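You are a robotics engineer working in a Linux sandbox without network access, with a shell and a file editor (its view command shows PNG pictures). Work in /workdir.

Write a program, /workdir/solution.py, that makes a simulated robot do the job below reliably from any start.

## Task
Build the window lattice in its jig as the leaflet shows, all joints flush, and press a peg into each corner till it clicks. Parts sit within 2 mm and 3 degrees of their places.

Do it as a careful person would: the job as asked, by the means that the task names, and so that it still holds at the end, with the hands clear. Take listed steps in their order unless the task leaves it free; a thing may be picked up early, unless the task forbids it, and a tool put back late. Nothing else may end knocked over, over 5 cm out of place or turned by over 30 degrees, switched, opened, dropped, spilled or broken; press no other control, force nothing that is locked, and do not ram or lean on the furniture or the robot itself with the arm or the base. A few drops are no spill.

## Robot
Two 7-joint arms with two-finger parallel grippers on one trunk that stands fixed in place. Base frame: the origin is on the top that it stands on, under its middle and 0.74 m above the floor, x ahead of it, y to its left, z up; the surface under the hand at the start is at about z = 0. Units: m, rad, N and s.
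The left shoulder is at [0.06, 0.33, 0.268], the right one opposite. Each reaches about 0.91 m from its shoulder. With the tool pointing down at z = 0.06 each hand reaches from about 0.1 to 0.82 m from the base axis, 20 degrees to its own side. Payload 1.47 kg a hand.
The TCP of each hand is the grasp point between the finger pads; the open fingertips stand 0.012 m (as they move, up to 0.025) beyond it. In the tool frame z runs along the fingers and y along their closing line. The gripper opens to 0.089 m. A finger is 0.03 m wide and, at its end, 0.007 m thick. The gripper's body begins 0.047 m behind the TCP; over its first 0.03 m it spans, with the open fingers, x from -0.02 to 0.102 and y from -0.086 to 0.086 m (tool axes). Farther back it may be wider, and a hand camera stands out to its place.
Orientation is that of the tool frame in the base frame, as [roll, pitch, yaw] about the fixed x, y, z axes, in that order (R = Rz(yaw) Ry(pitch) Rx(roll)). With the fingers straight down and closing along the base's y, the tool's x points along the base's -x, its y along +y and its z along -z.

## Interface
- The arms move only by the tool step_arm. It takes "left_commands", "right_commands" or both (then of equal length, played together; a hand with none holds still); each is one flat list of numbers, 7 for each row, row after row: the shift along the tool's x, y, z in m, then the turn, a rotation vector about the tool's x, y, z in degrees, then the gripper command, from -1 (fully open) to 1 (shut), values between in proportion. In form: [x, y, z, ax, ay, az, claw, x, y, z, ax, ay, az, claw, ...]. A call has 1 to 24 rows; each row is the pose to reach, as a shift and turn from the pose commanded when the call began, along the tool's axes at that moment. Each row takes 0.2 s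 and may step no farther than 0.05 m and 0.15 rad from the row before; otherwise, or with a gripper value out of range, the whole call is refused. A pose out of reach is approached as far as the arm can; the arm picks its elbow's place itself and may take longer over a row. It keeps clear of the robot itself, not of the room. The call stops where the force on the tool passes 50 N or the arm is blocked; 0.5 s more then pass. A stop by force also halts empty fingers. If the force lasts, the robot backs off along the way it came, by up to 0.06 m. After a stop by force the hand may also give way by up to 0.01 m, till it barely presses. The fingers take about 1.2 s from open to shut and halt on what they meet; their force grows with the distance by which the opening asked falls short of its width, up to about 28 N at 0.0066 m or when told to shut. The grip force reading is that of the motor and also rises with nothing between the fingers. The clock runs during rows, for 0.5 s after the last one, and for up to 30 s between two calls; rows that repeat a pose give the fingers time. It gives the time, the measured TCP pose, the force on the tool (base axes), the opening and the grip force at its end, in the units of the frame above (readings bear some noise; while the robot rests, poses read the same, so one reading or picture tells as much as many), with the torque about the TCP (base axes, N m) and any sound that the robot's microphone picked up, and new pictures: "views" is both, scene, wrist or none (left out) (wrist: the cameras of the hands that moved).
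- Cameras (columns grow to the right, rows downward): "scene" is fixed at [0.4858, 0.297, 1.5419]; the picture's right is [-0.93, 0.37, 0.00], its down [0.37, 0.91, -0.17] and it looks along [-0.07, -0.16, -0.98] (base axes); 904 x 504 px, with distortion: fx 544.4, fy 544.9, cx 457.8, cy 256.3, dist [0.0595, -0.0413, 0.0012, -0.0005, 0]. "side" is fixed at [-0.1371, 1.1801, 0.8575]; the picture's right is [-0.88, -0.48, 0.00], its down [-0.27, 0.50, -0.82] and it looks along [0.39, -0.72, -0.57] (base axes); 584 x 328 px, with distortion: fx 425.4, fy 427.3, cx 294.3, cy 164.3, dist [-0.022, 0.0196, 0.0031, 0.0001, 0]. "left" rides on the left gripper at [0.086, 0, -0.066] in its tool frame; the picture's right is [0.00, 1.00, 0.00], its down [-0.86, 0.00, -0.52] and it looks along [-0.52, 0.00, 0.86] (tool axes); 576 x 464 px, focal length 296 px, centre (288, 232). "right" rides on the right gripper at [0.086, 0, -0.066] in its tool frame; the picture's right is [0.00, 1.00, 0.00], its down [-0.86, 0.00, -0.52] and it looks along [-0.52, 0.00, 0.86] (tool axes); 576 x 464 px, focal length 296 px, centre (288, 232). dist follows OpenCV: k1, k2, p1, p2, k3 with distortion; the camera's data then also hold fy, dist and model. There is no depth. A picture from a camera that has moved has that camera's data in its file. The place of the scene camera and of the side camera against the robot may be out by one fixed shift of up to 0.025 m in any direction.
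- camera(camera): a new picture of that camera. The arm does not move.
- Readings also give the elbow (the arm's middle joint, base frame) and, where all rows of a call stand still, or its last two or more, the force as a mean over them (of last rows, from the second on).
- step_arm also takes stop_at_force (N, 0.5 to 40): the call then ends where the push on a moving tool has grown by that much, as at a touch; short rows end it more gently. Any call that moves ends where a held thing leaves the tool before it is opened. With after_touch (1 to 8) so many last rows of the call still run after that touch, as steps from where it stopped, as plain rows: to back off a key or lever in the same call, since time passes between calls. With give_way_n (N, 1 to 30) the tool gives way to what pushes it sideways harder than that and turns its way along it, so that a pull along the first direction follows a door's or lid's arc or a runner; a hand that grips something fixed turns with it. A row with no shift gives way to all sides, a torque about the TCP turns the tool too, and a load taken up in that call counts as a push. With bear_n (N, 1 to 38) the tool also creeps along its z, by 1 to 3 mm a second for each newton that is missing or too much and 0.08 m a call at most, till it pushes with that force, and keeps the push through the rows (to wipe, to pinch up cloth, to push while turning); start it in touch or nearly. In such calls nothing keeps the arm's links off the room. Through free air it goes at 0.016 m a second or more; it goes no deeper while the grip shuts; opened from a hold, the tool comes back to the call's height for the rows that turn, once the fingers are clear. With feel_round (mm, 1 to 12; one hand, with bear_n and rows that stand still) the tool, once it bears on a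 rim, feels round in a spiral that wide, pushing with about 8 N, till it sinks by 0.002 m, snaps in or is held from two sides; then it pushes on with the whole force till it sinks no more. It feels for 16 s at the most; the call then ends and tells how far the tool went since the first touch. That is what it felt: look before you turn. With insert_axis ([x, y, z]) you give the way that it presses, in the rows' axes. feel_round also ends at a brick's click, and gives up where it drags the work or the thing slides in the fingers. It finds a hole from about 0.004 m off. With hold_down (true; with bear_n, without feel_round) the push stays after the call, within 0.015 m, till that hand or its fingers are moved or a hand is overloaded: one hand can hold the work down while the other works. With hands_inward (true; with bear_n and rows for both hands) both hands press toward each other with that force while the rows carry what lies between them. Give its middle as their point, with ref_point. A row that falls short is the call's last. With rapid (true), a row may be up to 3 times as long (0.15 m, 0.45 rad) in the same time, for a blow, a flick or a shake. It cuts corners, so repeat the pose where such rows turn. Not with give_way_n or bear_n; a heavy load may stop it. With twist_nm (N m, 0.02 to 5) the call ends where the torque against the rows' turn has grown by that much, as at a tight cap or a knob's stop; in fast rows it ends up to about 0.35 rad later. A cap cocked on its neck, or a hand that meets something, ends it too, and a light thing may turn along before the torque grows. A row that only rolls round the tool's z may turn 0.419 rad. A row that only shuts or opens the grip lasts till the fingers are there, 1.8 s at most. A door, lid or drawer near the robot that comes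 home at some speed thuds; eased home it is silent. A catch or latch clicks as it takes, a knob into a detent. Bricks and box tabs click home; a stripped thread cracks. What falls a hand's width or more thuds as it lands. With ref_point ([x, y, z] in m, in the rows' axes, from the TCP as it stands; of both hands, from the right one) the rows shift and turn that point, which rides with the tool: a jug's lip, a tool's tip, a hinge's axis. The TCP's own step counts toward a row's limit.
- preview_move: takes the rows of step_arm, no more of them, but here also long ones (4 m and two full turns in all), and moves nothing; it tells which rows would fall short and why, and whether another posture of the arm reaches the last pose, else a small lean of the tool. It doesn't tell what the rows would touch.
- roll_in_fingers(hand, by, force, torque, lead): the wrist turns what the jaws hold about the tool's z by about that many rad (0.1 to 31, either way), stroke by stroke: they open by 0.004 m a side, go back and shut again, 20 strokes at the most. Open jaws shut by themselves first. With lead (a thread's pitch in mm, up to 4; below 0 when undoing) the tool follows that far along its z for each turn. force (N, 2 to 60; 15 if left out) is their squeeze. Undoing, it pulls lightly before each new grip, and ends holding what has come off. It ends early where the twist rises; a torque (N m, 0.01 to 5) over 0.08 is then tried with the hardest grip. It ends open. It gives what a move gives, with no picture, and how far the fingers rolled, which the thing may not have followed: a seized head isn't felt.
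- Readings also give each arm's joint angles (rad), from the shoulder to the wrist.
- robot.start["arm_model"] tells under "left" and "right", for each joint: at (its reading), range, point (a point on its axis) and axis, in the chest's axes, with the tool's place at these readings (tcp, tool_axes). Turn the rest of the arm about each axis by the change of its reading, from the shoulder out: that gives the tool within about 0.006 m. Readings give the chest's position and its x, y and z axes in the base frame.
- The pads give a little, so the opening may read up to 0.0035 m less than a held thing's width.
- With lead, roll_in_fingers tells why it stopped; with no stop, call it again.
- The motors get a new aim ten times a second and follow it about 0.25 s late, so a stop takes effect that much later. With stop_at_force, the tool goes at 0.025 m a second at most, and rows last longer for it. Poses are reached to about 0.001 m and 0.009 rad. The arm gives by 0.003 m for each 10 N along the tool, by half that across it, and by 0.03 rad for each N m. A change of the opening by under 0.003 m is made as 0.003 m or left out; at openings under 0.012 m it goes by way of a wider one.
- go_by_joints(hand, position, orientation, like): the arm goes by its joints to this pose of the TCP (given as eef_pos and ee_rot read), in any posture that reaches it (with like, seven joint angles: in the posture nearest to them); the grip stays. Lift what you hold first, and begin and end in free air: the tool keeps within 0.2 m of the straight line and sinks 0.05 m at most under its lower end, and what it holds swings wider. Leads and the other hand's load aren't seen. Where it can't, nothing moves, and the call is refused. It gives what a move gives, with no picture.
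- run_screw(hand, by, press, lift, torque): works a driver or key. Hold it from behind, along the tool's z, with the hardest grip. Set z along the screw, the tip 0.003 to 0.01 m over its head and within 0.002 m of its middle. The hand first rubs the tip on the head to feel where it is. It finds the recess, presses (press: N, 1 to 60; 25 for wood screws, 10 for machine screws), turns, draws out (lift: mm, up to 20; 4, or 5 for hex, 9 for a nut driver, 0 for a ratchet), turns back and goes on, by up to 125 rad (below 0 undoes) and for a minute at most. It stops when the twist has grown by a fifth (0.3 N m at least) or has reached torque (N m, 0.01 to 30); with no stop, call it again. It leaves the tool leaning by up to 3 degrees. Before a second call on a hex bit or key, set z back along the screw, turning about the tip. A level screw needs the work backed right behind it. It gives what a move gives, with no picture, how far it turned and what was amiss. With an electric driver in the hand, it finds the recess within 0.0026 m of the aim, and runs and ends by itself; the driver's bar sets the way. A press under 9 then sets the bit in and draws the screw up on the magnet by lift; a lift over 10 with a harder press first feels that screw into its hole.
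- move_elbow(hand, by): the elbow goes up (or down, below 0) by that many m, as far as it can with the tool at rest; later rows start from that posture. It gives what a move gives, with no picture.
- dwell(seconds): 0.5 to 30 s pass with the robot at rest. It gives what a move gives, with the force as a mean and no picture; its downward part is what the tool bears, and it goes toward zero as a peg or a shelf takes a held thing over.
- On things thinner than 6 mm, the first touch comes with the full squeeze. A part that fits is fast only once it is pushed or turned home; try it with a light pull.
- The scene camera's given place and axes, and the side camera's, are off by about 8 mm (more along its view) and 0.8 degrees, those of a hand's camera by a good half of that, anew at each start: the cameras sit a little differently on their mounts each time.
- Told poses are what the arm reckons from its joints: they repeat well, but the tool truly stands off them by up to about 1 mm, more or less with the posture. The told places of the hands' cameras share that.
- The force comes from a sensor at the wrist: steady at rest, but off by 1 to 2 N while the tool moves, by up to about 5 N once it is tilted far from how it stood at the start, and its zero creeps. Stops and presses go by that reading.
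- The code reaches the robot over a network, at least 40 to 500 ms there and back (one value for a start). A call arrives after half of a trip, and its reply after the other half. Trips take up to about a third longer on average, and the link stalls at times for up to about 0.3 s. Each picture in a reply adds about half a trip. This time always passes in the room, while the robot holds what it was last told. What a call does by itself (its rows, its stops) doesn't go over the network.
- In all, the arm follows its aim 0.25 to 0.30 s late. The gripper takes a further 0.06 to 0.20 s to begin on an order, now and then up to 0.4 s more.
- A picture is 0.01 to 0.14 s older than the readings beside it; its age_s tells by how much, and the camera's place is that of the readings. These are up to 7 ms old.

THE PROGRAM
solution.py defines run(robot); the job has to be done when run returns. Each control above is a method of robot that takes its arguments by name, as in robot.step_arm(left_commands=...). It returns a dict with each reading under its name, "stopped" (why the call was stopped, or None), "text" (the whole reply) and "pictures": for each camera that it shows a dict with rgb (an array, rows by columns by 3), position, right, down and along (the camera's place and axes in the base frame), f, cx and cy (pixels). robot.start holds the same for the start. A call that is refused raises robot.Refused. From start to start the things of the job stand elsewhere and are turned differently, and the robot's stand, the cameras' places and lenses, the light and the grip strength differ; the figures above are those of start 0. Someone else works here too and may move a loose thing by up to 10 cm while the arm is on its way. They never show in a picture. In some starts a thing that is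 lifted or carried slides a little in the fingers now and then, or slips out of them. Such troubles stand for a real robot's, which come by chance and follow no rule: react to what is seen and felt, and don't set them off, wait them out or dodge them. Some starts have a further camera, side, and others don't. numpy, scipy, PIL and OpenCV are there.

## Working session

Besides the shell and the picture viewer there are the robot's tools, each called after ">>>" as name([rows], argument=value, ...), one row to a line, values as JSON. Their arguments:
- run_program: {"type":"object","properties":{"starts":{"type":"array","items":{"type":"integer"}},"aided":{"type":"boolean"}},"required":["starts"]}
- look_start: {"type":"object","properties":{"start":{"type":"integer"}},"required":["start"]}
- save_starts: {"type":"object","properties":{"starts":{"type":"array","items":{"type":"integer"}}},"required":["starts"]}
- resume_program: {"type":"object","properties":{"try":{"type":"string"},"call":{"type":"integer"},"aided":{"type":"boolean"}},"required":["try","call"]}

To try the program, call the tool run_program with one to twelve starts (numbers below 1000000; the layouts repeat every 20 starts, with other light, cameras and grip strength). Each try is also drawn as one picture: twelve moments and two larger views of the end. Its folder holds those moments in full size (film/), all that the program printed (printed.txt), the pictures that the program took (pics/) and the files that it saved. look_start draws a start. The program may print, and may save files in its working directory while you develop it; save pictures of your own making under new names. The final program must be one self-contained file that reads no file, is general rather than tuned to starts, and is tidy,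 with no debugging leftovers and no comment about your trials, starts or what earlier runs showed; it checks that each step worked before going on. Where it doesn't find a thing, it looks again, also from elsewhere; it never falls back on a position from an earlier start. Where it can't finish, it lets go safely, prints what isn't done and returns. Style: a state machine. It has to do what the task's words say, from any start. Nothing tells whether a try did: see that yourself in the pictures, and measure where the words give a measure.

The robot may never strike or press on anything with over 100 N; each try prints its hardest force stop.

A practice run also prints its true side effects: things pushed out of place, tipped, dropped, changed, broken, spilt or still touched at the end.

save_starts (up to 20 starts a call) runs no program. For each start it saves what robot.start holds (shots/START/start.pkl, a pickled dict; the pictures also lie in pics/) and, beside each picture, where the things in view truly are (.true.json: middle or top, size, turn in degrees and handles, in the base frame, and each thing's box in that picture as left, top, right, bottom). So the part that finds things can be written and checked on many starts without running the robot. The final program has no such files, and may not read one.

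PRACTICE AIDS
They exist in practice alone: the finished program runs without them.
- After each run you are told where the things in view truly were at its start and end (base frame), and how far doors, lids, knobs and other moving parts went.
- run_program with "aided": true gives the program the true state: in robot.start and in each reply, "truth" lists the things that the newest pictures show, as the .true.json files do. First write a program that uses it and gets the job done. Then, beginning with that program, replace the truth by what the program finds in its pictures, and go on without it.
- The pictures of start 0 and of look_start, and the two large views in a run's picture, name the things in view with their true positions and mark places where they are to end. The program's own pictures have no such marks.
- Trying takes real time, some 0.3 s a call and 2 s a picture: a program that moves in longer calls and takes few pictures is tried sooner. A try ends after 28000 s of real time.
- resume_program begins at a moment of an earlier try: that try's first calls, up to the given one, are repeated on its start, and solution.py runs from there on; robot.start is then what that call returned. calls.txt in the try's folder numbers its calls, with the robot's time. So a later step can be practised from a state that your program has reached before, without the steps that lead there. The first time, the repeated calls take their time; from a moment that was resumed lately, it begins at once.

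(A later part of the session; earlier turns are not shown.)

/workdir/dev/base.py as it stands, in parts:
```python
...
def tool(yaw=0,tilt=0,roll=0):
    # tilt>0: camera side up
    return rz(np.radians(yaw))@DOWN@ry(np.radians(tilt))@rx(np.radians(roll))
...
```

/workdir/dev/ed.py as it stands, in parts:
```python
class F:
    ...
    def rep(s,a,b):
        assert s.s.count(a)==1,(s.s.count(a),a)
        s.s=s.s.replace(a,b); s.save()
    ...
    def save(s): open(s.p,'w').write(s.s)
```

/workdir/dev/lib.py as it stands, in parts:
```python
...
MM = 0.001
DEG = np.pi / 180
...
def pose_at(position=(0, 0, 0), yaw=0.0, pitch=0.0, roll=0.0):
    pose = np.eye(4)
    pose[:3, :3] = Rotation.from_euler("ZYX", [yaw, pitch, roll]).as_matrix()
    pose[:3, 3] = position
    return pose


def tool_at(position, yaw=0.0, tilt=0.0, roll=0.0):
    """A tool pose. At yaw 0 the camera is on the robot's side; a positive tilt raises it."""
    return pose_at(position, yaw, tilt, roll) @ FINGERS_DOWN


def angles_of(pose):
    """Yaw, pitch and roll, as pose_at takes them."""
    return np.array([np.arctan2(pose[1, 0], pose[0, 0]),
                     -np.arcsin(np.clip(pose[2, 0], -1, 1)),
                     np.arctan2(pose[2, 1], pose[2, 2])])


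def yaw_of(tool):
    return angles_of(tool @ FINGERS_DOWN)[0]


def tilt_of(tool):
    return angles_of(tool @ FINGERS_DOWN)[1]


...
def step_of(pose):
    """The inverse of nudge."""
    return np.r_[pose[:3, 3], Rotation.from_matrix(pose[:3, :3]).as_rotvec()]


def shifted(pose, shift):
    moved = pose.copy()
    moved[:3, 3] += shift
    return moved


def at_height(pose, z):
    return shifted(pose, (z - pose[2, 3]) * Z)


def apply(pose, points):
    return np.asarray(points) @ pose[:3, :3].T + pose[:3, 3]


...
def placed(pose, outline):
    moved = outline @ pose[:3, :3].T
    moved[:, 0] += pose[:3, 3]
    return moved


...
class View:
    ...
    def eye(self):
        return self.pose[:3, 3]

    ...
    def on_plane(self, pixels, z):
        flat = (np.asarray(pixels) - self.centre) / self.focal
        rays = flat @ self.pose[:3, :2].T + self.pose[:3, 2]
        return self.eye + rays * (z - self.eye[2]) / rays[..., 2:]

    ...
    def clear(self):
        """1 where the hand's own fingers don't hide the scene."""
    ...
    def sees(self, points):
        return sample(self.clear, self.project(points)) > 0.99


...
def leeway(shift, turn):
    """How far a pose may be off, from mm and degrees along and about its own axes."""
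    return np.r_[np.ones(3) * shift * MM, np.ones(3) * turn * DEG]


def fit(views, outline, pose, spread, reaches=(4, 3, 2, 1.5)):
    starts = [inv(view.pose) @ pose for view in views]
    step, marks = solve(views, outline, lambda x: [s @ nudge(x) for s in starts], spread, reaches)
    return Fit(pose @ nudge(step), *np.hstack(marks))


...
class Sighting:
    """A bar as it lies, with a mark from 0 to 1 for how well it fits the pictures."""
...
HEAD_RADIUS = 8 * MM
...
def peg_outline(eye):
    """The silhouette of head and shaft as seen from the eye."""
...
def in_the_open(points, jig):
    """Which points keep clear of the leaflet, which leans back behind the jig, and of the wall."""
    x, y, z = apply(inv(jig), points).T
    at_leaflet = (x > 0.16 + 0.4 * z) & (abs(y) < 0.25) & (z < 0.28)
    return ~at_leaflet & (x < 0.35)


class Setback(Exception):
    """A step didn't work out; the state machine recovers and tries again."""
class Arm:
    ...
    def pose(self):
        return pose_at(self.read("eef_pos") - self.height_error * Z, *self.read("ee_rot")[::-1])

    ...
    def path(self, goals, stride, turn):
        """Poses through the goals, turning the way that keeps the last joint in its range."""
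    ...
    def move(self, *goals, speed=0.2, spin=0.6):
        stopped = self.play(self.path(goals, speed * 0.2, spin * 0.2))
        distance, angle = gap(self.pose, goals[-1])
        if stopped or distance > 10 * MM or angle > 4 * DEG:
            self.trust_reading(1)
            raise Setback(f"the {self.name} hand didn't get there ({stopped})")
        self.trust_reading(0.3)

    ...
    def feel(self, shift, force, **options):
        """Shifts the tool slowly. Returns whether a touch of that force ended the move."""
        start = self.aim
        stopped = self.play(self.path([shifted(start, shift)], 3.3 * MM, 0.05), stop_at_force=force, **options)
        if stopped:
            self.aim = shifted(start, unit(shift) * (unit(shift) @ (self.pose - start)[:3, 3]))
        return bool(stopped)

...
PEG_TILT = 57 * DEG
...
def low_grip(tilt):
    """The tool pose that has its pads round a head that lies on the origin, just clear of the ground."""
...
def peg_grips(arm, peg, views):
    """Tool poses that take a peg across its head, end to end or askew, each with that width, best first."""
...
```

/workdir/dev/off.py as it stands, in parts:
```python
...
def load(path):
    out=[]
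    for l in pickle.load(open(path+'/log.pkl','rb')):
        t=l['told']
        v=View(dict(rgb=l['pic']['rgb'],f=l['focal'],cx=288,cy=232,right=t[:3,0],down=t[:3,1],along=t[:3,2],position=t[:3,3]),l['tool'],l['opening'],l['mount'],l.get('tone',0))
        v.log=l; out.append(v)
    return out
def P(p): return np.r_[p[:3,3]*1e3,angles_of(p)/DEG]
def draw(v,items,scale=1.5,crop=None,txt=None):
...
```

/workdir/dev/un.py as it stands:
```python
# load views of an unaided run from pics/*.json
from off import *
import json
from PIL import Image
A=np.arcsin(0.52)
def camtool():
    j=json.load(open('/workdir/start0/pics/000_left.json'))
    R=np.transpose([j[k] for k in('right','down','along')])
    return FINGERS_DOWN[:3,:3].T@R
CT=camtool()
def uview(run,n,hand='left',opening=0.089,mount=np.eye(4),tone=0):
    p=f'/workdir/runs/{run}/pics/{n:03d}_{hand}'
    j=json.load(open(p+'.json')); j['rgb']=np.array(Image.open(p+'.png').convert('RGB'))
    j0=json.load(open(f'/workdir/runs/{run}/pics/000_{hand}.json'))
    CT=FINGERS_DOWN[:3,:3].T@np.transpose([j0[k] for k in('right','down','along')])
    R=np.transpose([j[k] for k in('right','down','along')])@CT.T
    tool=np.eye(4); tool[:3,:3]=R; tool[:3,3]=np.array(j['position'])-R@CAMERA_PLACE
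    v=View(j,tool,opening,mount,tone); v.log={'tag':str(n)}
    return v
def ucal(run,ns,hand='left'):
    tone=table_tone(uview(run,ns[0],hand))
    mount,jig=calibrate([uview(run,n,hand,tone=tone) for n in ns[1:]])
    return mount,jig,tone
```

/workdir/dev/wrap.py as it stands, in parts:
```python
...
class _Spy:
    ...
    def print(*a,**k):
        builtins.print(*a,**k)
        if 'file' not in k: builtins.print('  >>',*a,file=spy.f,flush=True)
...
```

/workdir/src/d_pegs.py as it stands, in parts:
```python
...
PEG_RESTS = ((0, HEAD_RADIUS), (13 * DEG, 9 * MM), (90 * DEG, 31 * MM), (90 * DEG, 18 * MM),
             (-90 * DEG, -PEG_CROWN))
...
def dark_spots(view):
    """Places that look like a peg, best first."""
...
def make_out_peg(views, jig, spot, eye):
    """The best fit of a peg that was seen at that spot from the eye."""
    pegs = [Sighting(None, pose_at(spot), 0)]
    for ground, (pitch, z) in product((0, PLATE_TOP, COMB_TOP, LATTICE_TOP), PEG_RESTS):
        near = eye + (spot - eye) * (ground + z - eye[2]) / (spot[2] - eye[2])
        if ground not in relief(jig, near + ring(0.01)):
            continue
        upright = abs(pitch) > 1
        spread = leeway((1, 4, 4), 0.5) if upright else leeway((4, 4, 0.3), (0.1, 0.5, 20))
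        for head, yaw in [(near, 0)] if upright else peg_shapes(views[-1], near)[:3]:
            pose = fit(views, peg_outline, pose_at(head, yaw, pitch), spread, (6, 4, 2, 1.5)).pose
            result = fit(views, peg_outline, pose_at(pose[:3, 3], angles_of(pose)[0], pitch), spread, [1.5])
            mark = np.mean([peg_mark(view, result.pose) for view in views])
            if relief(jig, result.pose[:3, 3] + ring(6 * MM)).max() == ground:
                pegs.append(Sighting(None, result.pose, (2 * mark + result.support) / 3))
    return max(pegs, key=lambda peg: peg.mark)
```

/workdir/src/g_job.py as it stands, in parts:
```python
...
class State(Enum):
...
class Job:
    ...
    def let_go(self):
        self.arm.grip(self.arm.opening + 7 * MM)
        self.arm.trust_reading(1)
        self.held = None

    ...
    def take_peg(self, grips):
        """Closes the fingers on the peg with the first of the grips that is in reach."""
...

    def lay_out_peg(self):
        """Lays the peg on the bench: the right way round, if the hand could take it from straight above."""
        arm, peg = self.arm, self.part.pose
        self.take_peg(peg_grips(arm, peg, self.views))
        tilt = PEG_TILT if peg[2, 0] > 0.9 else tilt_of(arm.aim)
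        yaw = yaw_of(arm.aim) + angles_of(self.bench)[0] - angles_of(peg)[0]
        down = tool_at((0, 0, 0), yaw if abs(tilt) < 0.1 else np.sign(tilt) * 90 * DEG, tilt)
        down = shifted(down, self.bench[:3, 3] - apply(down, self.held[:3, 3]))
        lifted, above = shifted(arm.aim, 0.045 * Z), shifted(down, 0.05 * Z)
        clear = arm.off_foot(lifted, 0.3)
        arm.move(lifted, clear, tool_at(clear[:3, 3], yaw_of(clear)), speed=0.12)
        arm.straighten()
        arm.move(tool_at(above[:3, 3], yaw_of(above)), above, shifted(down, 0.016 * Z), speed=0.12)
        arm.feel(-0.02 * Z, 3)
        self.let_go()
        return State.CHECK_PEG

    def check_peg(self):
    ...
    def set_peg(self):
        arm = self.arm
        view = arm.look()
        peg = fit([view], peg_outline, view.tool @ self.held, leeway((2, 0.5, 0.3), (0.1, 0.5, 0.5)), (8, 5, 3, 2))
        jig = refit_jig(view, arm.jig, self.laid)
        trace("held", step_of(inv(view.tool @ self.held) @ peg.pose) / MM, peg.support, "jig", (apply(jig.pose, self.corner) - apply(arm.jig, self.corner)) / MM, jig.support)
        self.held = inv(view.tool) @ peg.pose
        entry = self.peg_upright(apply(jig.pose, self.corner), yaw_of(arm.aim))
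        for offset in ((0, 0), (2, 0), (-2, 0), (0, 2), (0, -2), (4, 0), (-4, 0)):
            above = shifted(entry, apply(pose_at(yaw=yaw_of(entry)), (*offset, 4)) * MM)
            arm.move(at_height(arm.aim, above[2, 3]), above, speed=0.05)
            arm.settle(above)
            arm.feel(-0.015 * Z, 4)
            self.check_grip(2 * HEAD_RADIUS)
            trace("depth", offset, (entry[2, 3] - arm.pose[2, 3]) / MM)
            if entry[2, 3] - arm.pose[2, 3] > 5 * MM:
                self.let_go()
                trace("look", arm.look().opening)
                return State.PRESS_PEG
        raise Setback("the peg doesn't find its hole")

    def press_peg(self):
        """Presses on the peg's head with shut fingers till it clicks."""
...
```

```bash
cd /workdir/dev; cat > t23.py <<'E'
from un import *
ims=[]
grip=pose_at((0,0,0),np.pi)@low_grip(PEG_TILT)
for R in sorted(glob.glob('/workdir/runs/024_*')):
    R=os.path.basename(R)
    ns=sorted(int(os.path.basename(f).split('_')[0]) for f in glob.glob(f'/workdir/runs/{R}/pics/*_left.json'))
    mount,jig,tone=ucal(R,ns[1:6])
    for n in ns:
        j=json.load(open(f'/workdir/runs/{R}/pics/{n:03d}_left.json'))
        if not(j['along'][2]>-0.7 and j['position'][2]<0.14): continue
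        v=uview(R,n,opening=0.015,mount=mount,tone=tone)
        t=tilt_of(v.tool)/DEG
        if not(abs(t+33)<1 or abs(t+20)<1): continue
        out=[]
        for pitch in (-13,0,13):
            held=inv(grip)@pose_at(HEAD_RADIUS*Z,0,pitch*DEG)
            f=fit([v], peg_outline, v.tool @ held, leeway((2, 0.5, 0.3), (0.1, 0.5, 0.5)), (8, 5, 3, 2))
            out.append(f.support)
        held=inv(grip)@pose_at(HEAD_RADIUS*Z,0,0)
        fs=[]
        for pitch in (0,13):
          f=fit([v], peg_outline, v.tool @ held@pose_at(pitch=pitch*DEG), leeway((2, 0.5, 0.3), (0.1, 10, 0.5)), (8, 5, 3, 2,2,1.5,1.5))
          fs.append(f)
        print(R[-3:],n,round(t),np.array(out),*[np.r_[(step_of(inv(v.tool@held)@f.pose)/leeway(1,1))[[0,1,2,4]],f.support] for f in fs],flush=True)
        if t>-25 or n in (659,649): ims.append(draw(v,[],4,(f.pose[:3,3]+0.008*f.pose[:3,0],220),f'{R[-3:]} {n} {t:.0f}'))
Image.fromarray(np.hstack(ims)).save('/tmp/a.png')
E
timeout 500 python3 t23.py
```

```text
120 529 -33 [0.55 0.93 0.65] [ 0.85 -0.41  0.    6.75  0.89] [ 0.77 -0.41 -0.17  6.25  0.89]
120 591 -33 [0.52 0.9  0.64] [-0.08 -0.07 -0.01  0.54  0.97] [-0.06 -0.07  0.01  1.05  0.97]
120 654 -33 [0.58 0.86 0.79] [-0.26 -0.17 -0.05  0.55  0.93] [-0.24 -0.17  0.01  1.06  0.97]
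120 719 -33 [0.48 0.9  0.76] [-0.27 -0.06 -0.05  1.47  0.93] [ 0.27 -0.03 -0.05  5.55  0.82]
121 525 -33 [0.67 0.93 0.72] [-0.37  0.27 -0.02  4.61  0.93] [-0.26  0.29  0.05  5.74  0.93]
121 593 -33 [0.4  0.93 0.6 ] [-0.97  0.21 -0.04  0.97  0.96] [-0.82  0.21  0.17  3.18  0.89]
121 695 -33 [0.47 0.93 0.72] [-0.84  0.24 -0.04  0.94  0.93] [-0.58  0.25  0.13  3.84  0.93]
121 754 -33 [0.67 0.93 0.8 ] [-0.34  0.23 -0.04  0.44  0.96] [-0.15  0.24  0.02  2.64  0.85]
122 540 -33 [0.53 0.93 0.69] [ 0.36 -0.08 -0.03  3.1   0.86] [ 0.49 -0.09 -0.11  4.14  0.89]
122 608 -33 [0.76 0.86 0.64] [-0.69 -0.13 -0.04  0.34  0.96] [ 1.   -0.24 -0.23  9.26  0.85]
122 693 -33 [0.6  0.97 0.73] [-0.09 -0.1  -0.03  3.    0.93] [ 0.04 -0.11 -0.01  4.25  0.93]
122 754 -33 [0.53 0.9  0.81] [-0.34 -0.07 -0.01  0.41  0.93] [-0.22 -0.12  0.04  1.42  0.96]
123 587 -33 [0.78 0.66 0.83] [ 0.55 -0.31 -0.03  8.2   0.79] [ 0.74 -0.31 -0.18  9.23  0.79]
123 650 -33 [0.61 0.93 0.62] [-0.79 -0.19 -0.05  0.32  0.97] [-0.66 -0.18  0.12  2.3   0.9 ]
123 748 -33 [0.68 0.96 0.67] [-0.02 -0.12 -0.02  0.56  0.97] [ 0.1  -0.11 -0.03  1.88  0.96]
123 864 -33 [0.77 0.79 0.62] [-0.7  -0.23 -0.    0.42  0.79] [-0.92 -0.22  0.22  2.56  0.76]
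124 560 -33 [0.47 0.93 0.76] [ 0.09  0.17 -0.03  4.08  0.93] [ 0.22  0.19 -0.05  5.59  0.93]
124 622 -33 [0.47 0.96 0.88] [-0.44  0.12 -0.02  0.57  1.  ] [-0.42  0.15  0.08  1.31  0.96]
124 748 -20 [0.4  0.54 1.  ] [ 0.22  0.22 -0.04 12.99  1.  ] [ 0.28  0.22 -0.09 13.51  1.  ]
125 530 -33 [0.53 0.96 0.6 ] [-0.58  0.25 -0.03  1.37  0.96] [-0.23  0.23  0.06  4.56  0.92]
125 592 -33 [0.37 0.85 0.69] [ 0.34  0.48 -0.02  3.35  0.88] [ 0.48  0.46 -0.11  5.04  0.86]
125 649 -33 [0.69 0.93 0.6 ] [-1.16  0.07 -0.02  0.74  0.92] [-0.56  0.04  0.14  5.37  0.85]
125 708 -20 [0.4  0.59 0.96] [ 0.28 -0.09 -0.04 13.34  0.96] [ 0.34 -0.09 -0.1  13.79  0.96]
126 695 -33 [0.61 0.93 0.72] [ 0.71 -0.06 -0.05  0.08  0.93] [ 0.85 -0.05 -0.23  1.29  0.97]
126 806 -33 [0.61 0.97 0.68] [ 0.44  0.04 -0.03 -0.4   0.97] [ 0.5   0.04 -0.13  0.19  0.97]
126 866 -33 [0.58 0.97 0.72] [ 0.42 -0.03 -0.04 -0.17  0.97] [ 0.49 -0.03 -0.14  0.55  0.97]
126 924 -33 [0.74 0.79 0.6 ] [ 1.57  0.11 -0.01  5.24  0.78] [-1.4   0.14  0.31  9.1   0.7 ]
127 534 -33 [0.33 0.75 0.71] [ 0.57  0.15 -0.03  4.93  0.81] [ 0.73  0.15 -0.17  5.99  0.81]
127 632 -33 [0.4  0.82 0.71] [ 0.89 -0.   -0.02  5.18  0.93] [ 1.04  0.01 -0.24  5.87  0.93]
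127 695 -33 [0.27 0.86 0.72] [-0.15  0.03 -0.03  5.12  0.93] [-0.07  0.02  0.01  5.88  0.93]
127 802 -33 [0.5  0.39 0.84] [ 1.47  0.36 -0.02 11.36  0.76] [ 1.62  0.37 -0.37 11.74  0.84]
128 533 -33 [0.68 0.93 0.72] [-0.02  0.01 -0.01 -0.14  0.93] [ 0.03  0.01 -0.01  0.61  0.96]
128 599 -33 [0.61 0.96 0.76] [-0.11 -0.05 -0.01  1.47  0.96] [ 0.05 -0.02  0.    3.58  0.93]
128 659 -33 [0.61 0.96 0.72] [-0.11  0.07 -0.03  0.44  1.  ] [-0.01  0.07 -0.01  1.6   1.  ]
128 721 -20 [0.68 1.   0.71] [ 0.33 -0.14 -0.03  0.29  1.  ] [ 0.45 -0.16 -0.11  1.77  0.96]
129 561 -33 [0.62 0.71 0.77] [ 0.1  -0.32 -0.03  6.1   0.93] [ 0.03 -0.35 -0.01  6.11  0.86]
129 628 -33 [0.93 0.86 0.69] [-1.85 -0.18 -0.   -7.1   0.87] [-0.75 -0.25  0.14  1.6   0.86]
129 686 -33 [0.72 0.89 0.73] [-0.01 -0.33 -0.04  5.03  0.89] [ 0.13 -0.33 -0.04  6.28  0.9 ]
129 747 -33 [0.72 0.82 0.77] [-0.97 -0.05 -0.04  1.16  0.79] [ 0.01 -0.05 -0.01  7.65  0.93]
130 650 -33 [0.59 0.5  0.8 ] [ 0.14 -0.03 -0.04  7.19  0.85] [ 0.82  0.03 -0.2  10.51  0.77]
130 717 -33 [0.63 1.   0.88] [-1.19  0.33 -0.01  0.94  1.  ] [-1.17  0.34  0.26  2.02  0.96]
130 786 -33 [0.37 0.96 0.72] [ 0.17  0.05 -0.03  3.4   0.93] [ 0.28  0.07 -0.06  4.44  0.93]
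130 853 -33 [0.55 0.96 0.8 ] [-0.79 -0.02 -0.05  0.67  0.93] [-0.51 -0.05  0.11  3.88  0.85]
131 542 -33 [0.62 0.75 0.76] [ 0.48 -0.31 -0.02  6.18  0.93] [ 0.5  -0.32 -0.13  6.42  0.89]
131 609 -33 [0.4  0.93 0.64] [ 0.39  0.12 -0.01 -0.28  0.96] [ 0.55  0.09 -0.12  1.41  0.96]
131 673 -33 [0.53 0.96 0.72] [ 0.23  0.16 -0.02  5.38  0.96] [ 0.28  0.16 -0.07  5.92  0.93]
131 735 -33 [0.53 0.96 0.76] [ 0.46  0.16 -0.03  5.96  0.93] [ 0.54  0.16 -0.13  6.64  0.93]
```

View /tmp/a.png

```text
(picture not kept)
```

```bash
cd /workdir; cd dev; cat > t24.py <<'E'
from un import *
grip=pose_at((0,0,0),np.pi)@low_grip(PEG_TILT)
C=[]
for R in sorted(glob.glob('/workdir/runs/024_*')):
    R=os.path.basename(R)
    ns=sorted(int(os.path.basename(f).split('_')[0]) for f in glob.glob(f'/workdir/runs/{R}/pics/*_left.json'))
    mount,jig,tone=ucal(R,ns[1:6])
    for n in ns:
        j=json.load(open(f'/workdir/runs/{R}/pics/{n:03d}_left.json'))
        if not(j['along'][2]>-0.7 and j['position'][2]<0.14): continue
        v=uview(R,n,opening=0.015,mount=mount,tone=tone)
        t=tilt_of(v.tool)/DEG
        if not(abs(t+33)<1 or abs(t+20)<1): continue
        C.append((R,n,mount,jig,tone))
        out=[]
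        for pitch in range(-15,28,3):
            held=inv(grip)@pose_at(HEAD_RADIUS*Z,0,pitch*DEG)
            f=fit([v], peg_outline, v.tool @ held, leeway((2, 0.5, 0.3), (0.1, 0.5, 0.5)), (8, 5, 3, 2))
            out.append(f.support)
        print(R[-3:],n,round(t),' '.join(f'{o*100:3.0f}' for o in out),'best',-15+3*np.argmax(out),flush=True)
pickle.dump(C,open('/tmp/held.pkl','wb'))
E
timeout 500 python3 t24.py
```

```text
120 529 -33  62  53  65  77  80  93  83  89  86  70  65  68  64  58  57 best 0
120 591 -33  52  55  73  73  90  90  79  85  74  65  64  58  58  57  50 best -3
120 654 -33  52  58  80  77  79  86  76  75  78  80  64  52  52  57  48 best 0
120 719 -33  52  48  63  73  83  90  83  85  85  77  68  54  58  61  64 best 0
121 525 -33  69  63  76  82  89  93  93  93  89  72  75  67  70  65  68 best 0
121 593 -33  43  48  90  89  93  93  89  85  78  68  62  62  61  61  68 best 0
121 695 -33  66  67  69  86  93  93  85  89  81  76  75  71  70  74  73 best 0
121 754 -33  62  70  76  64  96  93  85  70  81  80  71  62  52  55  55 best -3
122 540 -33  50  50  52  86  93  93  86  89  81  69  62  64  67  64  55 best 0
122 608 -33  69  77  62  82  86  86  79  74  81  84  70  65  60  60  59 best 0
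122 693 -33  59  60  62  82  96  97  93  93  81  73  71  67  71  68  59 best 0
122 754 -33  50  57  72  82  82  90  82  89  63  77  67  60  57  64  62 best 0
123 587 -33  77  78  81  77  69  66  72  75  81  84  75  62  61  57  48 best 12
123 650 -33  61  56  63  84  93  93  89  89  77  76  75  74  64  68  57 best -3
123 748 -33  58  74  74  81  93  96  89  81  73  68  67  70  68  73  68 best 0
123 864 -33  80  77  77  77  77  79  79  67  81  64  62  54  62  61  50 best 9
124 560 -33  47  43  48  60  63  93  93  93  85  77  76  71  70  78  71 best 0
124 622 -33  30  57  86  87  90  96  82  78  85  88  60  58  61  57  67 best 0
124 748 -20  33  43  38  33  40  54  57  70  81 100  92  75  70  70  71 best 12
125 530 -33  45  60  66  86  85  96  85  74  78  64  54  58  61  68  62 best 0
125 592 -33  40  33  48  59  67  85  89  85  74  72  68  68  62  68  67 best 3
125 649 -33  41  70  79  82  82  93  85  78  69  60  56  57  52  57  57 best 0
125 708 -20  34  50  41  43  54  59  67  67  77 100  96  79  70  71  71 best 12
126 695 -33  39  67  80  83  93  93  89  93  80  71  71  71  67  65  59 best -3
126 806 -33  48  67  80  90  97  97  93  81  77  67  71  62  61  57  59 best -3
126 866 -33  61  67  80  87  93  97  89  89  76  71  71  71  70  65  64 best 0
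126 924 -33  61  73  80  70  86  79  78  78  85  88  60  67  65  65  59 best 12
127 534 -33  33  33  39  61  71  75  79  81  78  71  70  62  61  65  67 best 6
127 632 -33  41  40  43  57  66  82  79  93  85  79  74  74  68  71  71 best 6
127 695 -33  24  40  46  64  68  86  86  89  85  76  72  71  65  65  67 best 6
127 802 -33  43  53  46  46  46  39  44  67  81  84  79  62  52  50  62 best 12
128 533 -33  55  83  87  89  93  93  89  81  69  72  75  75  78  73  76 best -3
128 599 -33  55  63  73  86  96  96  93  89  77  76  79  75  74  73  76 best -3
128 659 -33  58  73  87  93  96  96  93  85  77  72  75  71  74  68  71 best -3
128 721 -20  57  70  83  83 100 100  93  85  72  71  74  70  70  73  68 best -3
129 561 -33  45  69  53  75  81  71  79  93  89  73  64  68  67  56  58 best 6
129 628 -33  90  93  93  79  81  86  83  61  79  67  69  69  68  67  64 best -12
129 686 -33  72  72  77  79  93  89  86  93  89  77  68  68  67  56  52 best 6
129 747 -33  72  72  77  93  89  82  76  93  89  81  68  60  60  64  64 best -6
130 650 -33  55  59  60  52  52  50  70  78  78  84  79  60  58  52  55 best 12
130 717 -33  52  57  62  57  85 100  96  78  85  88  75  67  65  61  62 best 0
130 786 -33  40  50  57  76  96  96  93  93  78  72  75  71  70  65  64 best 0
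130 853 -33  52  71  72  82  96  96  78  81  67  80  79  62  52  61  55 best -3
131 542 -33  55  62  57  59  67  75  82  89  85  81  69  68  70  62  65 best 6
131 609 -33  38  47  47  71  89  93  81  79  81  65  64  64  65  64  68 best 0
131 673 -33  52  53  63  71  96  96  92  93  93  78  72  68  74  71  68 best -3
131 735 -33  48  53  60  75  96  96  96  93  93  81  72  68  67  67  68 best -3
```

```bash
cd /workdir/dev; cat > t25.py <<'E'
from un import *
grip=pose_at((0,0,0),np.pi)@low_grip(PEG_TILT)
ims=[];im2=[]
for R,n,mount,jig,tone in pickle.load(open('/tmp/held.pkl','rb')):
    if (int(R[-3:]),n) in [(123,587),(123,864),(126,924),(127,802),(130,650),(129,628),(127,632),(128,659)]:
        v=uview(R,n,opening=0.015,mount=mount,tone=tone)
        held=inv(grip)@pose_at(HEAD_RADIUS*Z)
        f=fit([v], peg_outline, v.tool @ held, leeway((2, 0.5, 0.3), (0.1, 0.5, 0.5)), (8, 5, 3, 2))
        pts=placed(f.pose,peg_outline(apply(inv(f.pose),v.eye)))[:,0]
        c=(f.pose[:3,3]+0.008*f.pose[:3,0],200)
        v.rgb=255*(v.rgb/255)**.6
        ims.append(draw(v,[],4,c,f'{R[-3:]} {n}')[:,:330])
        im2.append(draw(v,[(pts,v.sees(pts))],4,c,f'{R[-3:]} {n}')[:,:330])
Image.fromarray(np.vstack([np.hstack(ims[:4]),np.hstack(im2[:4]),np.hstack(ims[4:]),np.hstack(im2[4:])])).save('/tmp/a.png')
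E
timeout 500 python3 t25.py
```

```text
(no output)
```

View /tmp/a.png

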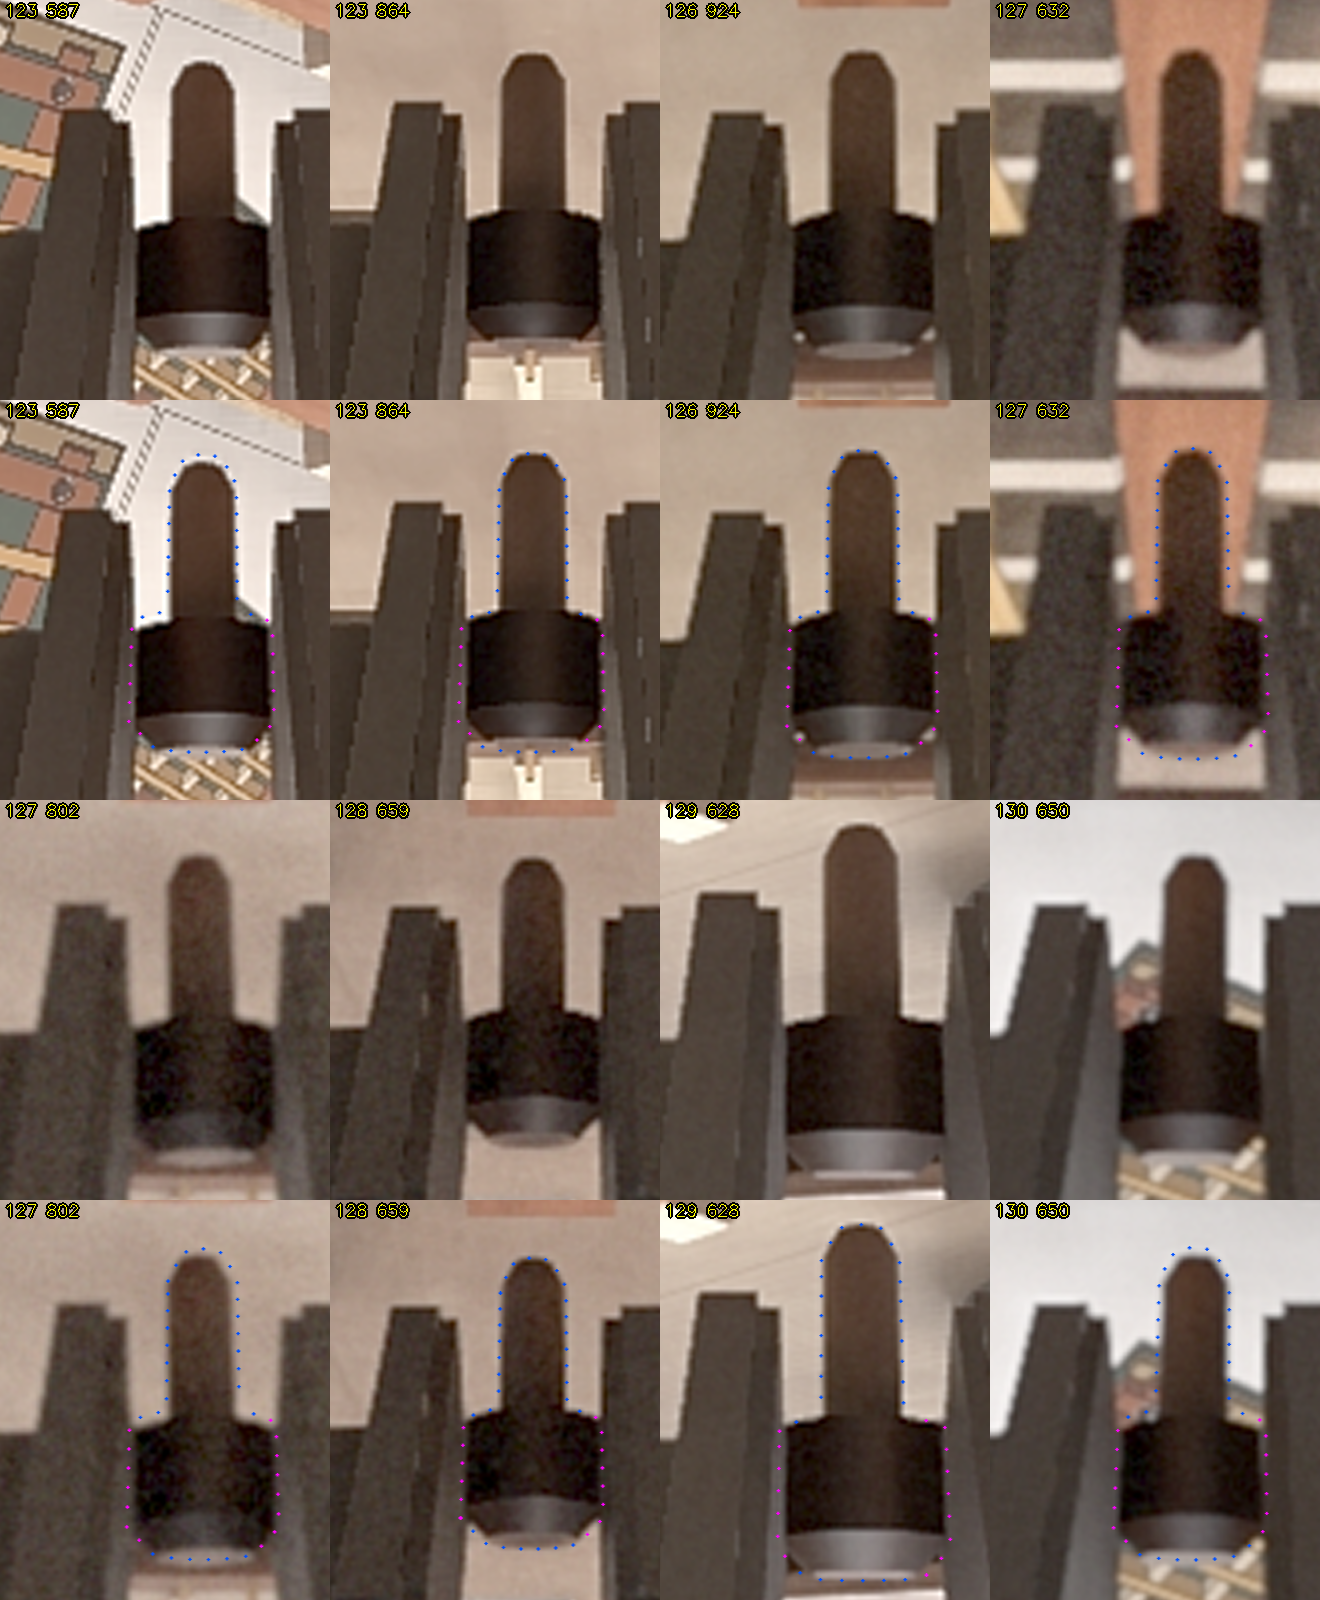

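```bash
cd /workdir; cd dev; sed -i 's/leeway((4, 4, 0.3), (0.1, 0.5, 20))/leeway((4, 4, ZL), (0.1, 0.5, 20))/' ../src/d_pegs.py; cat > t26.py <<'E'
from un import *
ALL=PEG_RESTS
for R,n,mount,jig,tone in pickle.load(open('/tmp/held.pkl','rb')):
    ns=sorted(int(os.path.basename(f).split('_')[0]) for f in glob.glob(f'/workdir/runs/{R}/pics/*_left.json'))
    i=ns.index(n)
    out=[]
    for lib.ZL in (0.3,1.5):
      for dz in (-1.5,0,1.5):
        vs=[uview(R,m,mount=mount,tone=tone) for m in ns[i-3:i-1]]
        for v in vs: v.pose=shifted(v.pose,dz*MM*Z)
        sp=[s for s in dark_spots(v) if norm((s-v.on_plane(v.centre,0))[:2])<0.06][:1]
        ms=[]
        for lib.PEG_RESTS in (ALL[:1],ALL[1:2]):
            p=make_out_peg(vs,jig,sp[0],v.eye); ms.append(p.mark)
        out.append(ms[0]-ms[1])
    print(R[-3:],n,' '.join(f'{o*100:4.0f}' for o in out),flush=True)
E
timeout 550 python3 t26.py
```

```text
120 529    2    5    5    5    5    4
120 591    1    5    3    5    5    4
120 654    4    4    0    4    5    5
120 719    4    6    5    6    6    5
121 525    2    5    5    5    5    5
121 593    3    5    2    5    5    5
121 695    3    5    4    5    5    5
121 754    2    5    4    4    5    4
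122 540    2    5    4    4    5    4
122 608    2    4    4    4    4    4
122 693    2    6    8    5    5    5
122 754   -1    5    4    5    4    5
123 587    3    5    5    5    5    5
123 650    4    5    4    6    5    5
123 748    0    6    6    6    6    5
123 864    2    5    4    6    6    4
124 560   -2    4    5    5    5    4
124 622    1    7    7    7    7    7
124 748   -8   -7   -5   -5   -6   -5
125 530    1    5    5    4    5    5
125 592   -0    4    4    4    3    4
125 649   -1    5    4    5    4    4
125 708   -7   -8   -5   -5   -7   -7
126 695    4    5    3    5    5    4
126 806    3    4    3    4    4    4
126 866    3    5    4    5    5    4
126 924    3    4    5    5    6    5
127 534    5    4    3    4    4    3
127 632    1    1    3    3    3    2
127 695   -0    3    2    3    3    3
127 802   -0    3    4    3    4    4
128 533    1    4    5    4    5    5
128 599    4    5    4    4    5    5
128 659    0    5    5    5    5    5
128 721   -1    4    5    4    5    5
129 561   -1    4    5    5    5    4
129 628    1    5    4    4    4    4
129 686    0    6    5    5    5    5
129 747   -0    4    4    5    5    4
130 650    0    3    5    4    4    4
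130 717    2    4    5    5    4    5
130 786    4    4    2    4    4    5
130 853    2    4    4    5    4    5
131 542    1    5    4    5    5    4
131 609    1    4    3    4    4    4
131 673    1    4    2    3    4    4
131 735   -0    5    4    4    4    3
```

```bash
cd /workdir; cd dev; cat wrap.py | head -60; cat > t27.py <<'E'
from un import *
for R in ['023_start101','023_start102','023_start109']:
    L=pickle.load(open(f'/workdir/runs/{R}/log.pkl','rb'))
    fs=sorted(glob.glob(f'/workdir/runs/{R}/pics/*.json'),key=lambda f:int(os.path.basename(f).split('_')[0]))
    fs=[f for f in fs if not os.path.basename(f).startswith('000')]
    print(len(L),len(fs))
    D=[]
    for l,f in zip(L,fs):
        j=json.load(open(f))
        if 'left' in f: D.append((l['told'][:3,3]-j['position'])*1e3); 
    D=np.array(D); print(np.percentile(D,[0,10,50,90,100],axis=0))
E
timeout 300 python3 t27.py
```

```text
# ---- development wrapper
import io as _io, pickle as _pickle, traceback as _tb, sys as _sys
np.set_printoptions(suppress=True,precision=2,linewidth=200)
class _Spy:
    def __init__(s,robot):
        s._r=robot; s.start=robot.start; s.Refused=robot.Refused; s.log=[]; s.n=0; s.views=[]; s.f=open('trace.txt','w'); s.truth=None
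    def __getattr__(s,name):
        fn=getattr(s._r,name)
        def call(**kw):
            r=fn(**kw); s.n+=1
            fr=_sys._getframe(1); names=[]
            while fr and len(names)<5: names.append(fr.f_code.co_name); fr=fr.f_back
            who='<'.join(n for n in names if n not in('play','run','_run','_look'))
            if r.get('truth'): s.truth=r['truth']
            h='left' if 'left_commands' in kw or kw.get('hand')=='left' else 'right'
            if h+'_eef_pos' in r:
                extra=[l for l in r['text'].split('\n') if not l.startswith(('t:','left_','right_','chest')) and 'joints allow' not in l and 'stops so far' not in l]
                a=angles_of(pose_at((0,0,0),*r[h+'_ee_rot'][::-1])@FINGERS_DOWN)/DEG
                print(s.n,who,h[0],r['t'],np.round(np.array(r[h+'_eef_pos'])*1e3,1).tolist(),np.round(a,1).tolist(),'F',r[h+'_force'],r[h+'_ft_torque'],'w',r[h+'_gripper_width'],r[h+'_finger_force'],'q',np.round(r[h+'_joint angles'],1).tolist(),{k:v for k,v in kw.items() if 'commands' not in k} or '',' '.join(extra).replace('the force on the tool changed by as much as was asked','force').split('; the commanded')[0],file=s.f,flush=True)
            else: print(s.n,who,name,kw.get('camera',''),f'view {len(s.views)}' if name=='camera' else r['text'],file=s.f,flush=True)
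            s.who=who
            return r
        return call
_run=run
def _ids(spy,j): return {**{c.__name__:c for c in (Sighting,View,Kind,Fit)},'robot':spy,'L':j.left,'R':j.right,**{k.name:k for k in KINDS},**{s.name:s for s in State}}
def run(robot):
    spy=_Spy(robot); look=Arm.look
    def _look(self):
        v=look(self)
        spy.views.append(dict(tag=f'{spy.n} {spy.who}',cam=self.name,pic=dict(rgb=np.uint8(v.rgb)),told=v.told,mount=self.mount,tool=v.tool,opening=v.opening,focal=v.focal,truth=spy.truth,jig=getattr(self,'jig',None),dz=self.height_error,tone=self.table_tone))
        return v
    Arm.look=_look
    global print
    import builtins
    def print(*a,**k):
        builtins.print(*a,**k)
        if 'file' not in k: builtins.print('  >>',*a,file=spy.f,flush=True)
    snaps=[]
    def _trace(*a):
        builtins.print('  ..',*[round(float(x),2) if isinstance(x,(float,np.floating)) else x for x in a],*([f'@{spy.n}'] if a[0]=='STATE' else []),file=spy.f,flush=True)
        if a[0]=='STATE':
            try:
                j=_sys._getframe(1).f_locals['self']; b=_io.BytesIO(); pk=_pickle.Pickler(b); ids={id(v):k for k,v in _ids(spy,j).items()}; pk.persistent_id=lambda o: ids.get(id(o))
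                pk.dump(({k:v for k,v in j.__dict__.items() if k!='views'},{k:v for k,v in j.left.__dict__.items() if k not in('readings','heard')},{k:v for k,v in j.right.__dict__.items() if k not in('readings','heard')})); snaps.append((spy.n,a[1],b.getvalue()))
            except Exception as e: builtins.print('snap failed',e,file=spy.f)
    globals()['trace']=_trace
    try:
        if 'RESUME' in globals():
            spy.n,name,blob=RESUME; j=Job(spy); up=_pickle.Unpickler(_io.BytesIO(blob)); up.persistent_load=_ids(spy,j).get
            for o,d in zip((j,j.left,j.right),up.load()): o.__dict__.update(d)
            j.state=State[name]
            experiment(j) if 'experiment' in globals() else j.run()
        else: _run(spy)
    finally:
        _pickle.dump(snaps,open('snaps.pkl','wb'))
        _pickle.dump(spy.views,open('log.pkl','wb')); Arm.look=look
188 188
[[-0.93 -0.26 -0.01]
 [-0.48  0.52  0.36]
 [-0.15  0.89  0.59]
 [ 0.1   1.18  0.86]
 [ 0.47  1.47  1.56]]
126 126
[[-1.32 -1.07 -0.34]
 [-0.97 -0.41  0.26]
 [-0.57 -0.08  0.6 ]
 [-0.25  0.25  0.92]
 [-0.04  0.86  1.42]]
116 116
[[-1.5  -0.3  -0.05]
 [-1.07 -0.03  0.78]
 [-0.72  0.39  1.17]
 [-0.38  0.73  1.5 ]
 [ 0.63  1.25  1.84]]
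```

```bash
cd /workdir; cat dev/ed.py; python3 - <<'E'
import sys; sys.path.insert(0,'dev')
from ed import F
f=F('src/d_pegs.py')
f.rep("leeway((4, 4, ZL), (0.1, 0.5, 20))","leeway((4, 4, 1.5), (0.1, 0.5, 20))")
f.rep("""                pegs.append(Sighting(None, result.pose, (2 * mark + result.support) / 3))
""","""                pose = result.pose if upright else at_height(result.pose, ground + z)
                pegs.append(Sighting(None, pose, (2 * mark + result.support) / 3))
""")
f=F('src/g_job.py')
f.rep('''    def lay_out_peg(self):
        """Lays the peg on the bench: the right way round, if the hand could take it from straight above."""
        arm, peg = self.arm, self.part.pose
        self.take_peg(peg_grips(arm, peg, self.views))
        tilt = PEG_TILT if peg[2, 0] > 0.9 else tilt_of(arm.aim)
        yaw = yaw_of(arm.aim) + angles_of(self.bench)[0] - angles_of(peg)[0]
        down = tool_at((0, 0, 0), yaw if abs(tilt) < 0.1 else np.sign(tilt) * 90 * DEG, tilt)
''','''    def put_on_bench(self, yaw, tilt):
        arm = self.arm
        down = tool_at((0, 0, 0), yaw, tilt)
''')
f.rep('''        arm.move(tool_at(above[:3, 3], yaw_of(above)), above, shifted(down, 0.016 * Z), speed=0.12)
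        arm.feel(-0.02 * Z, 3)
        self.let_go()
        return State.CHECK_PEG
''','''        arm.move(tool_at((*above[:2, 3], clear[2, 3]), yaw), above, shifted(down, 0.016 * Z), speed=0.12)
        arm.feel(-0.02 * Z, 3)
        self.let_go()

    def lay_out_peg(self):
        """Lays the peg on the bench: the right way round, if the hand could take it from straight above."""
        arm, peg = self.arm, self.part.pose
        self.take_peg(peg_grips(arm, peg, self.views))
        tilt = PEG_TILT if peg[2, 0] > 0.9 else tilt_of(arm.aim)
        yaw = yaw_of(arm.aim) + angles_of(self.bench)[0] - angles_of(peg)[0]
        self.put_on_bench(yaw if abs(tilt) < 0.1 else np.sign(tilt) * 90 * DEG, tilt)
        return State.CHECK_PEG
''')
f.rep('''                return State.PRESS_PEG
        raise Setback("the peg doesn't find its hole")
''','''                return State.PRESS_PEG
        self.put_on_bench(90 * DEG, PEG_TILT)
        raise Setback("the peg didn't find its hole")
''')
E
cd dev; cat > t28.py <<'E'
from un import *
R='024_start128'
mount,jig,tone=ucal(R,[45,50,54,59,63])
ns=sorted(int(os.path.basename(f).split('_')[0]) for f in glob.glob(f'/workdir/runs/{R}/pics/*_left.json'))
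T=np.array([.262,.185,.041]); ims=[]
prev=None
for n in [n for n in ns if 740<n<950]:
    v=uview(R,n,mount=mount,tone=tone)
    if v.eye[2]>0.4 and abs(v.eye[1]-jig[1,3])<0.03:
        sp=dark_spots(v)
        pegs=[make_out_peg([v],jig,s,v.eye) for s in sp if s[0]>0 and in_the_open(s,jig)]
        print(n,'survey',len(sp),[np.round(s*1e3) for s in sp if norm((s-T)[:2])<.04],*(f"{np.round(P(p.pose)[:5])} {p.mark:.2f}" for p in sorted(pegs,key=lambda p:-p.mark)[:10]),sep='\n   ')
        ims.append(draw(v,[],6,(T,200)))
    elif v.eye[2]<0.3 and norm(v.on_plane(v.centre,0)[:2]-T[:2])<0.06:
        print(n,'close'); ims.append(draw(v,[],3,(T,200)))
Image.fromarray(np.hstack(ims[:5])).save('/tmp/a.png')
E
timeout 400 python3 t28.py
```

```text
class F:
    def __init__(s,p): s.p='/workdir/'+p; s.s=open(s.p).read()
    def rep(s,a,b):
        assert s.s.count(a)==1,(s.s.count(a),a)
        s.s=s.s.replace(a,b); s.save()
    def between(s,a,b,new):
        i=s.s.index(a); j=s.s.index(b,i) if b else len(s.s); s.s=s.s[:i]+new+s.s[j:]; s.save()
    def save(s): open(s.p,'w').write(s.s)
748
   survey
   60
   [array([291., 174.,   8.]), array([259., 206.,   8.]), array([291., 194.,   8.]), array([255., 188.,   8.])]
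   [479. 174.  65.  31.  90.] 0.84
   [484. -38.  42. 126. -90.] 0.80
   [262. -39.  42. 133. -90.] 0.67
   [ 440.  490.    8. -165.   -0.] 0.63
   [ 439.  490.    8. -165.    0.] 0.62
   [307. 490.   8. -14.   0.] 0.62
   [259. 178.  42.   5. -90.] 0.61
   [ 324.  490.    8. -166.    0.] 0.59
   [ 425.  170.   43. -169.   13.] 0.57
   [ 412.  489.    9. -177.   13.] 0.57
767
   survey
   60
   [array([290., 175.,   8.]), array([262., 205.,   8.]), array([292., 195.,   8.])]
   [482. 178.  52.  43.  90.] 0.85
   [485. -38.  42. 115. -90.] 0.79
   [ 440.  489.    9. -177.   13.] 0.64
   [ 440.  488.    9. -177.   13.] 0.64
   [ 325.  489.    8. -166.    0.] 0.58
   [270. 195.  42. -40. -90.] 0.57
   [402. 489.   9.  -3.  13.] 0.57
   [365. 171.  43. -16.  13.] 0.56
   [376. 489.   8. -14.  -0.] 0.56
   [365. 172.  43. -17.  13.] 0.53
794
   survey
   60
   [array([291., 175.,   8.]), array([291., 195.,   8.]), array([263., 207.,   8.])]
   [482. 177.  52.  50.  90.] 0.81
   [485. -38.  42. 128. -90.] 0.74
   [ 440.  490.    8. -163.   -0.] 0.65
   [ 324.  490.    8. -165.    0.] 0.61
   [270. 195.  42. -54. -90.] 0.61
   [306. 489.   9.  -5.  13.] 0.60
   [389. 489.   9.  -4.  13.] 0.59
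   [323. 173.  42. -23.   0.] 0.54
   [ 365.  -21.   30. -141.   90.] 0.54
   [464. -17.  43. 128.  90.] 0.54
812
   survey
   60
   [array([262., 206.,   8.]), array([290., 174.,   8.]), array([290., 196.,   8.]), array([270., 170.,   8.])]
   [480. 174.  65.  55.  90.] 0.86
   [485. -38.  42. 135. -90.] 0.79
   [ 440.  489.    9. -177.   13.] 0.62
   [271. 195.  43. 167.  13.] 0.60
   [409. 169.  43. -11.  13.] 0.60
   [ 324.  489.    9. -177.   13.] 0.58
   [268. -34.  52. -47.  90.] 0.58
   [409. 170.  43. -14.  13.] 0.56
   [452. 159.  43. -19.  90.] 0.56
   [322. 162.  30.  52.  90.] 0.55
832
   survey
   60
   [array([288., 174.,   8.]), array([262., 204.,   8.]), array([270., 170.,   8.])]
   [483. -36.  52. -59.  90.] 0.85
   [480. 174.  65.  67.  90.] 0.83
   [ 440.  489.    9. -176.   13.] 0.64
   [272. 195.  42. -39. -90.] 0.61
   [ 322.  -21.   30. -101.   90.] 0.60
   [ 268.  -35.   52. -169.   90.] 0.60
   [307. 490.   8. -15.   0.] 0.60
   [ 323.  489.    9. -178.   13.] 0.59
   [324. 159.  43.  44.  90.] 0.55
   [274.  56.  43. -79.  13.] 0.53
880
   survey
   60
   [array([261., 204.,   8.]), array([289., 174.,   8.]), array([253., 188.,   8.]), array([269., 170.,   8.]), array([289., 196.,   8.])]
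   [483. 178.  52.  33.  90.] 0.91
   [485. -38.  42. 134. -90.] 0.82
   [ 440.  489.    9. -177.   13.] 0.65
   [272. 195.  42. -38. -90.] 0.63
   [ 324.  489.    9. -177.   13.] 0.59
   [ 321.  162.   30. -143.   90.] 0.54
   [325. -17.  43. -42.  90.] 0.54
   [390. 488.   9.  -4.  13.] 0.54
   [ 364.  162.   30. -156.   90.] 0.54
   [ 377.  489.    9. -177.   13.] 0.53
898 close
900 close
919
   survey
   60
   [array([293., 175.,   8.]), array([293., 195.,   8.]), array([265., 205.,   8.])]
   [481. 177.  52.  46.  90.] 0.82
   [ 484.  -39.   42. -134.  -90.] 0.82
   [262. -39.  42.  42. -90.] 0.68
   [306. 490.   8. -15.   0.] 0.67
   [ 440.  489.    9. -176.   13.] 0.65
   [262. 194.  42. -90.   0.] 0.61
   [363. 488.   9.  -6.  13.] 0.60
   [  7. -11.   8.  87.  -0.] 0.57
   [  7. -11.   8.  87.  -0.] 0.54
   [280. -21.  30. 165.  90.] 0.53
939
   survey
   60
   [array([292., 175.,   8.]), array([292., 195.,   8.]), array([264., 205.,   8.])]
   [481. 178.  52.  77.  90.] 0.81
   [482. -36.  52. -69.  90.] 0.79
   [262. -39.  42.  48. -90.] 0.67
   [422. 488.   9.  -2.  13.] 0.65
   [307. 488.   9.  -2.  13.] 0.61
   [ 439.  490.    8. -164.   -0.] 0.61
   [ 369.  490.    8. -164.    0.] 0.60
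   [  8.  -7.   9. -93.  13.] 0.58
   [  8.  -6.   9. -93.  13.] 0.58
   [ 338.  169.   42. -162.    0.] 0.56
```

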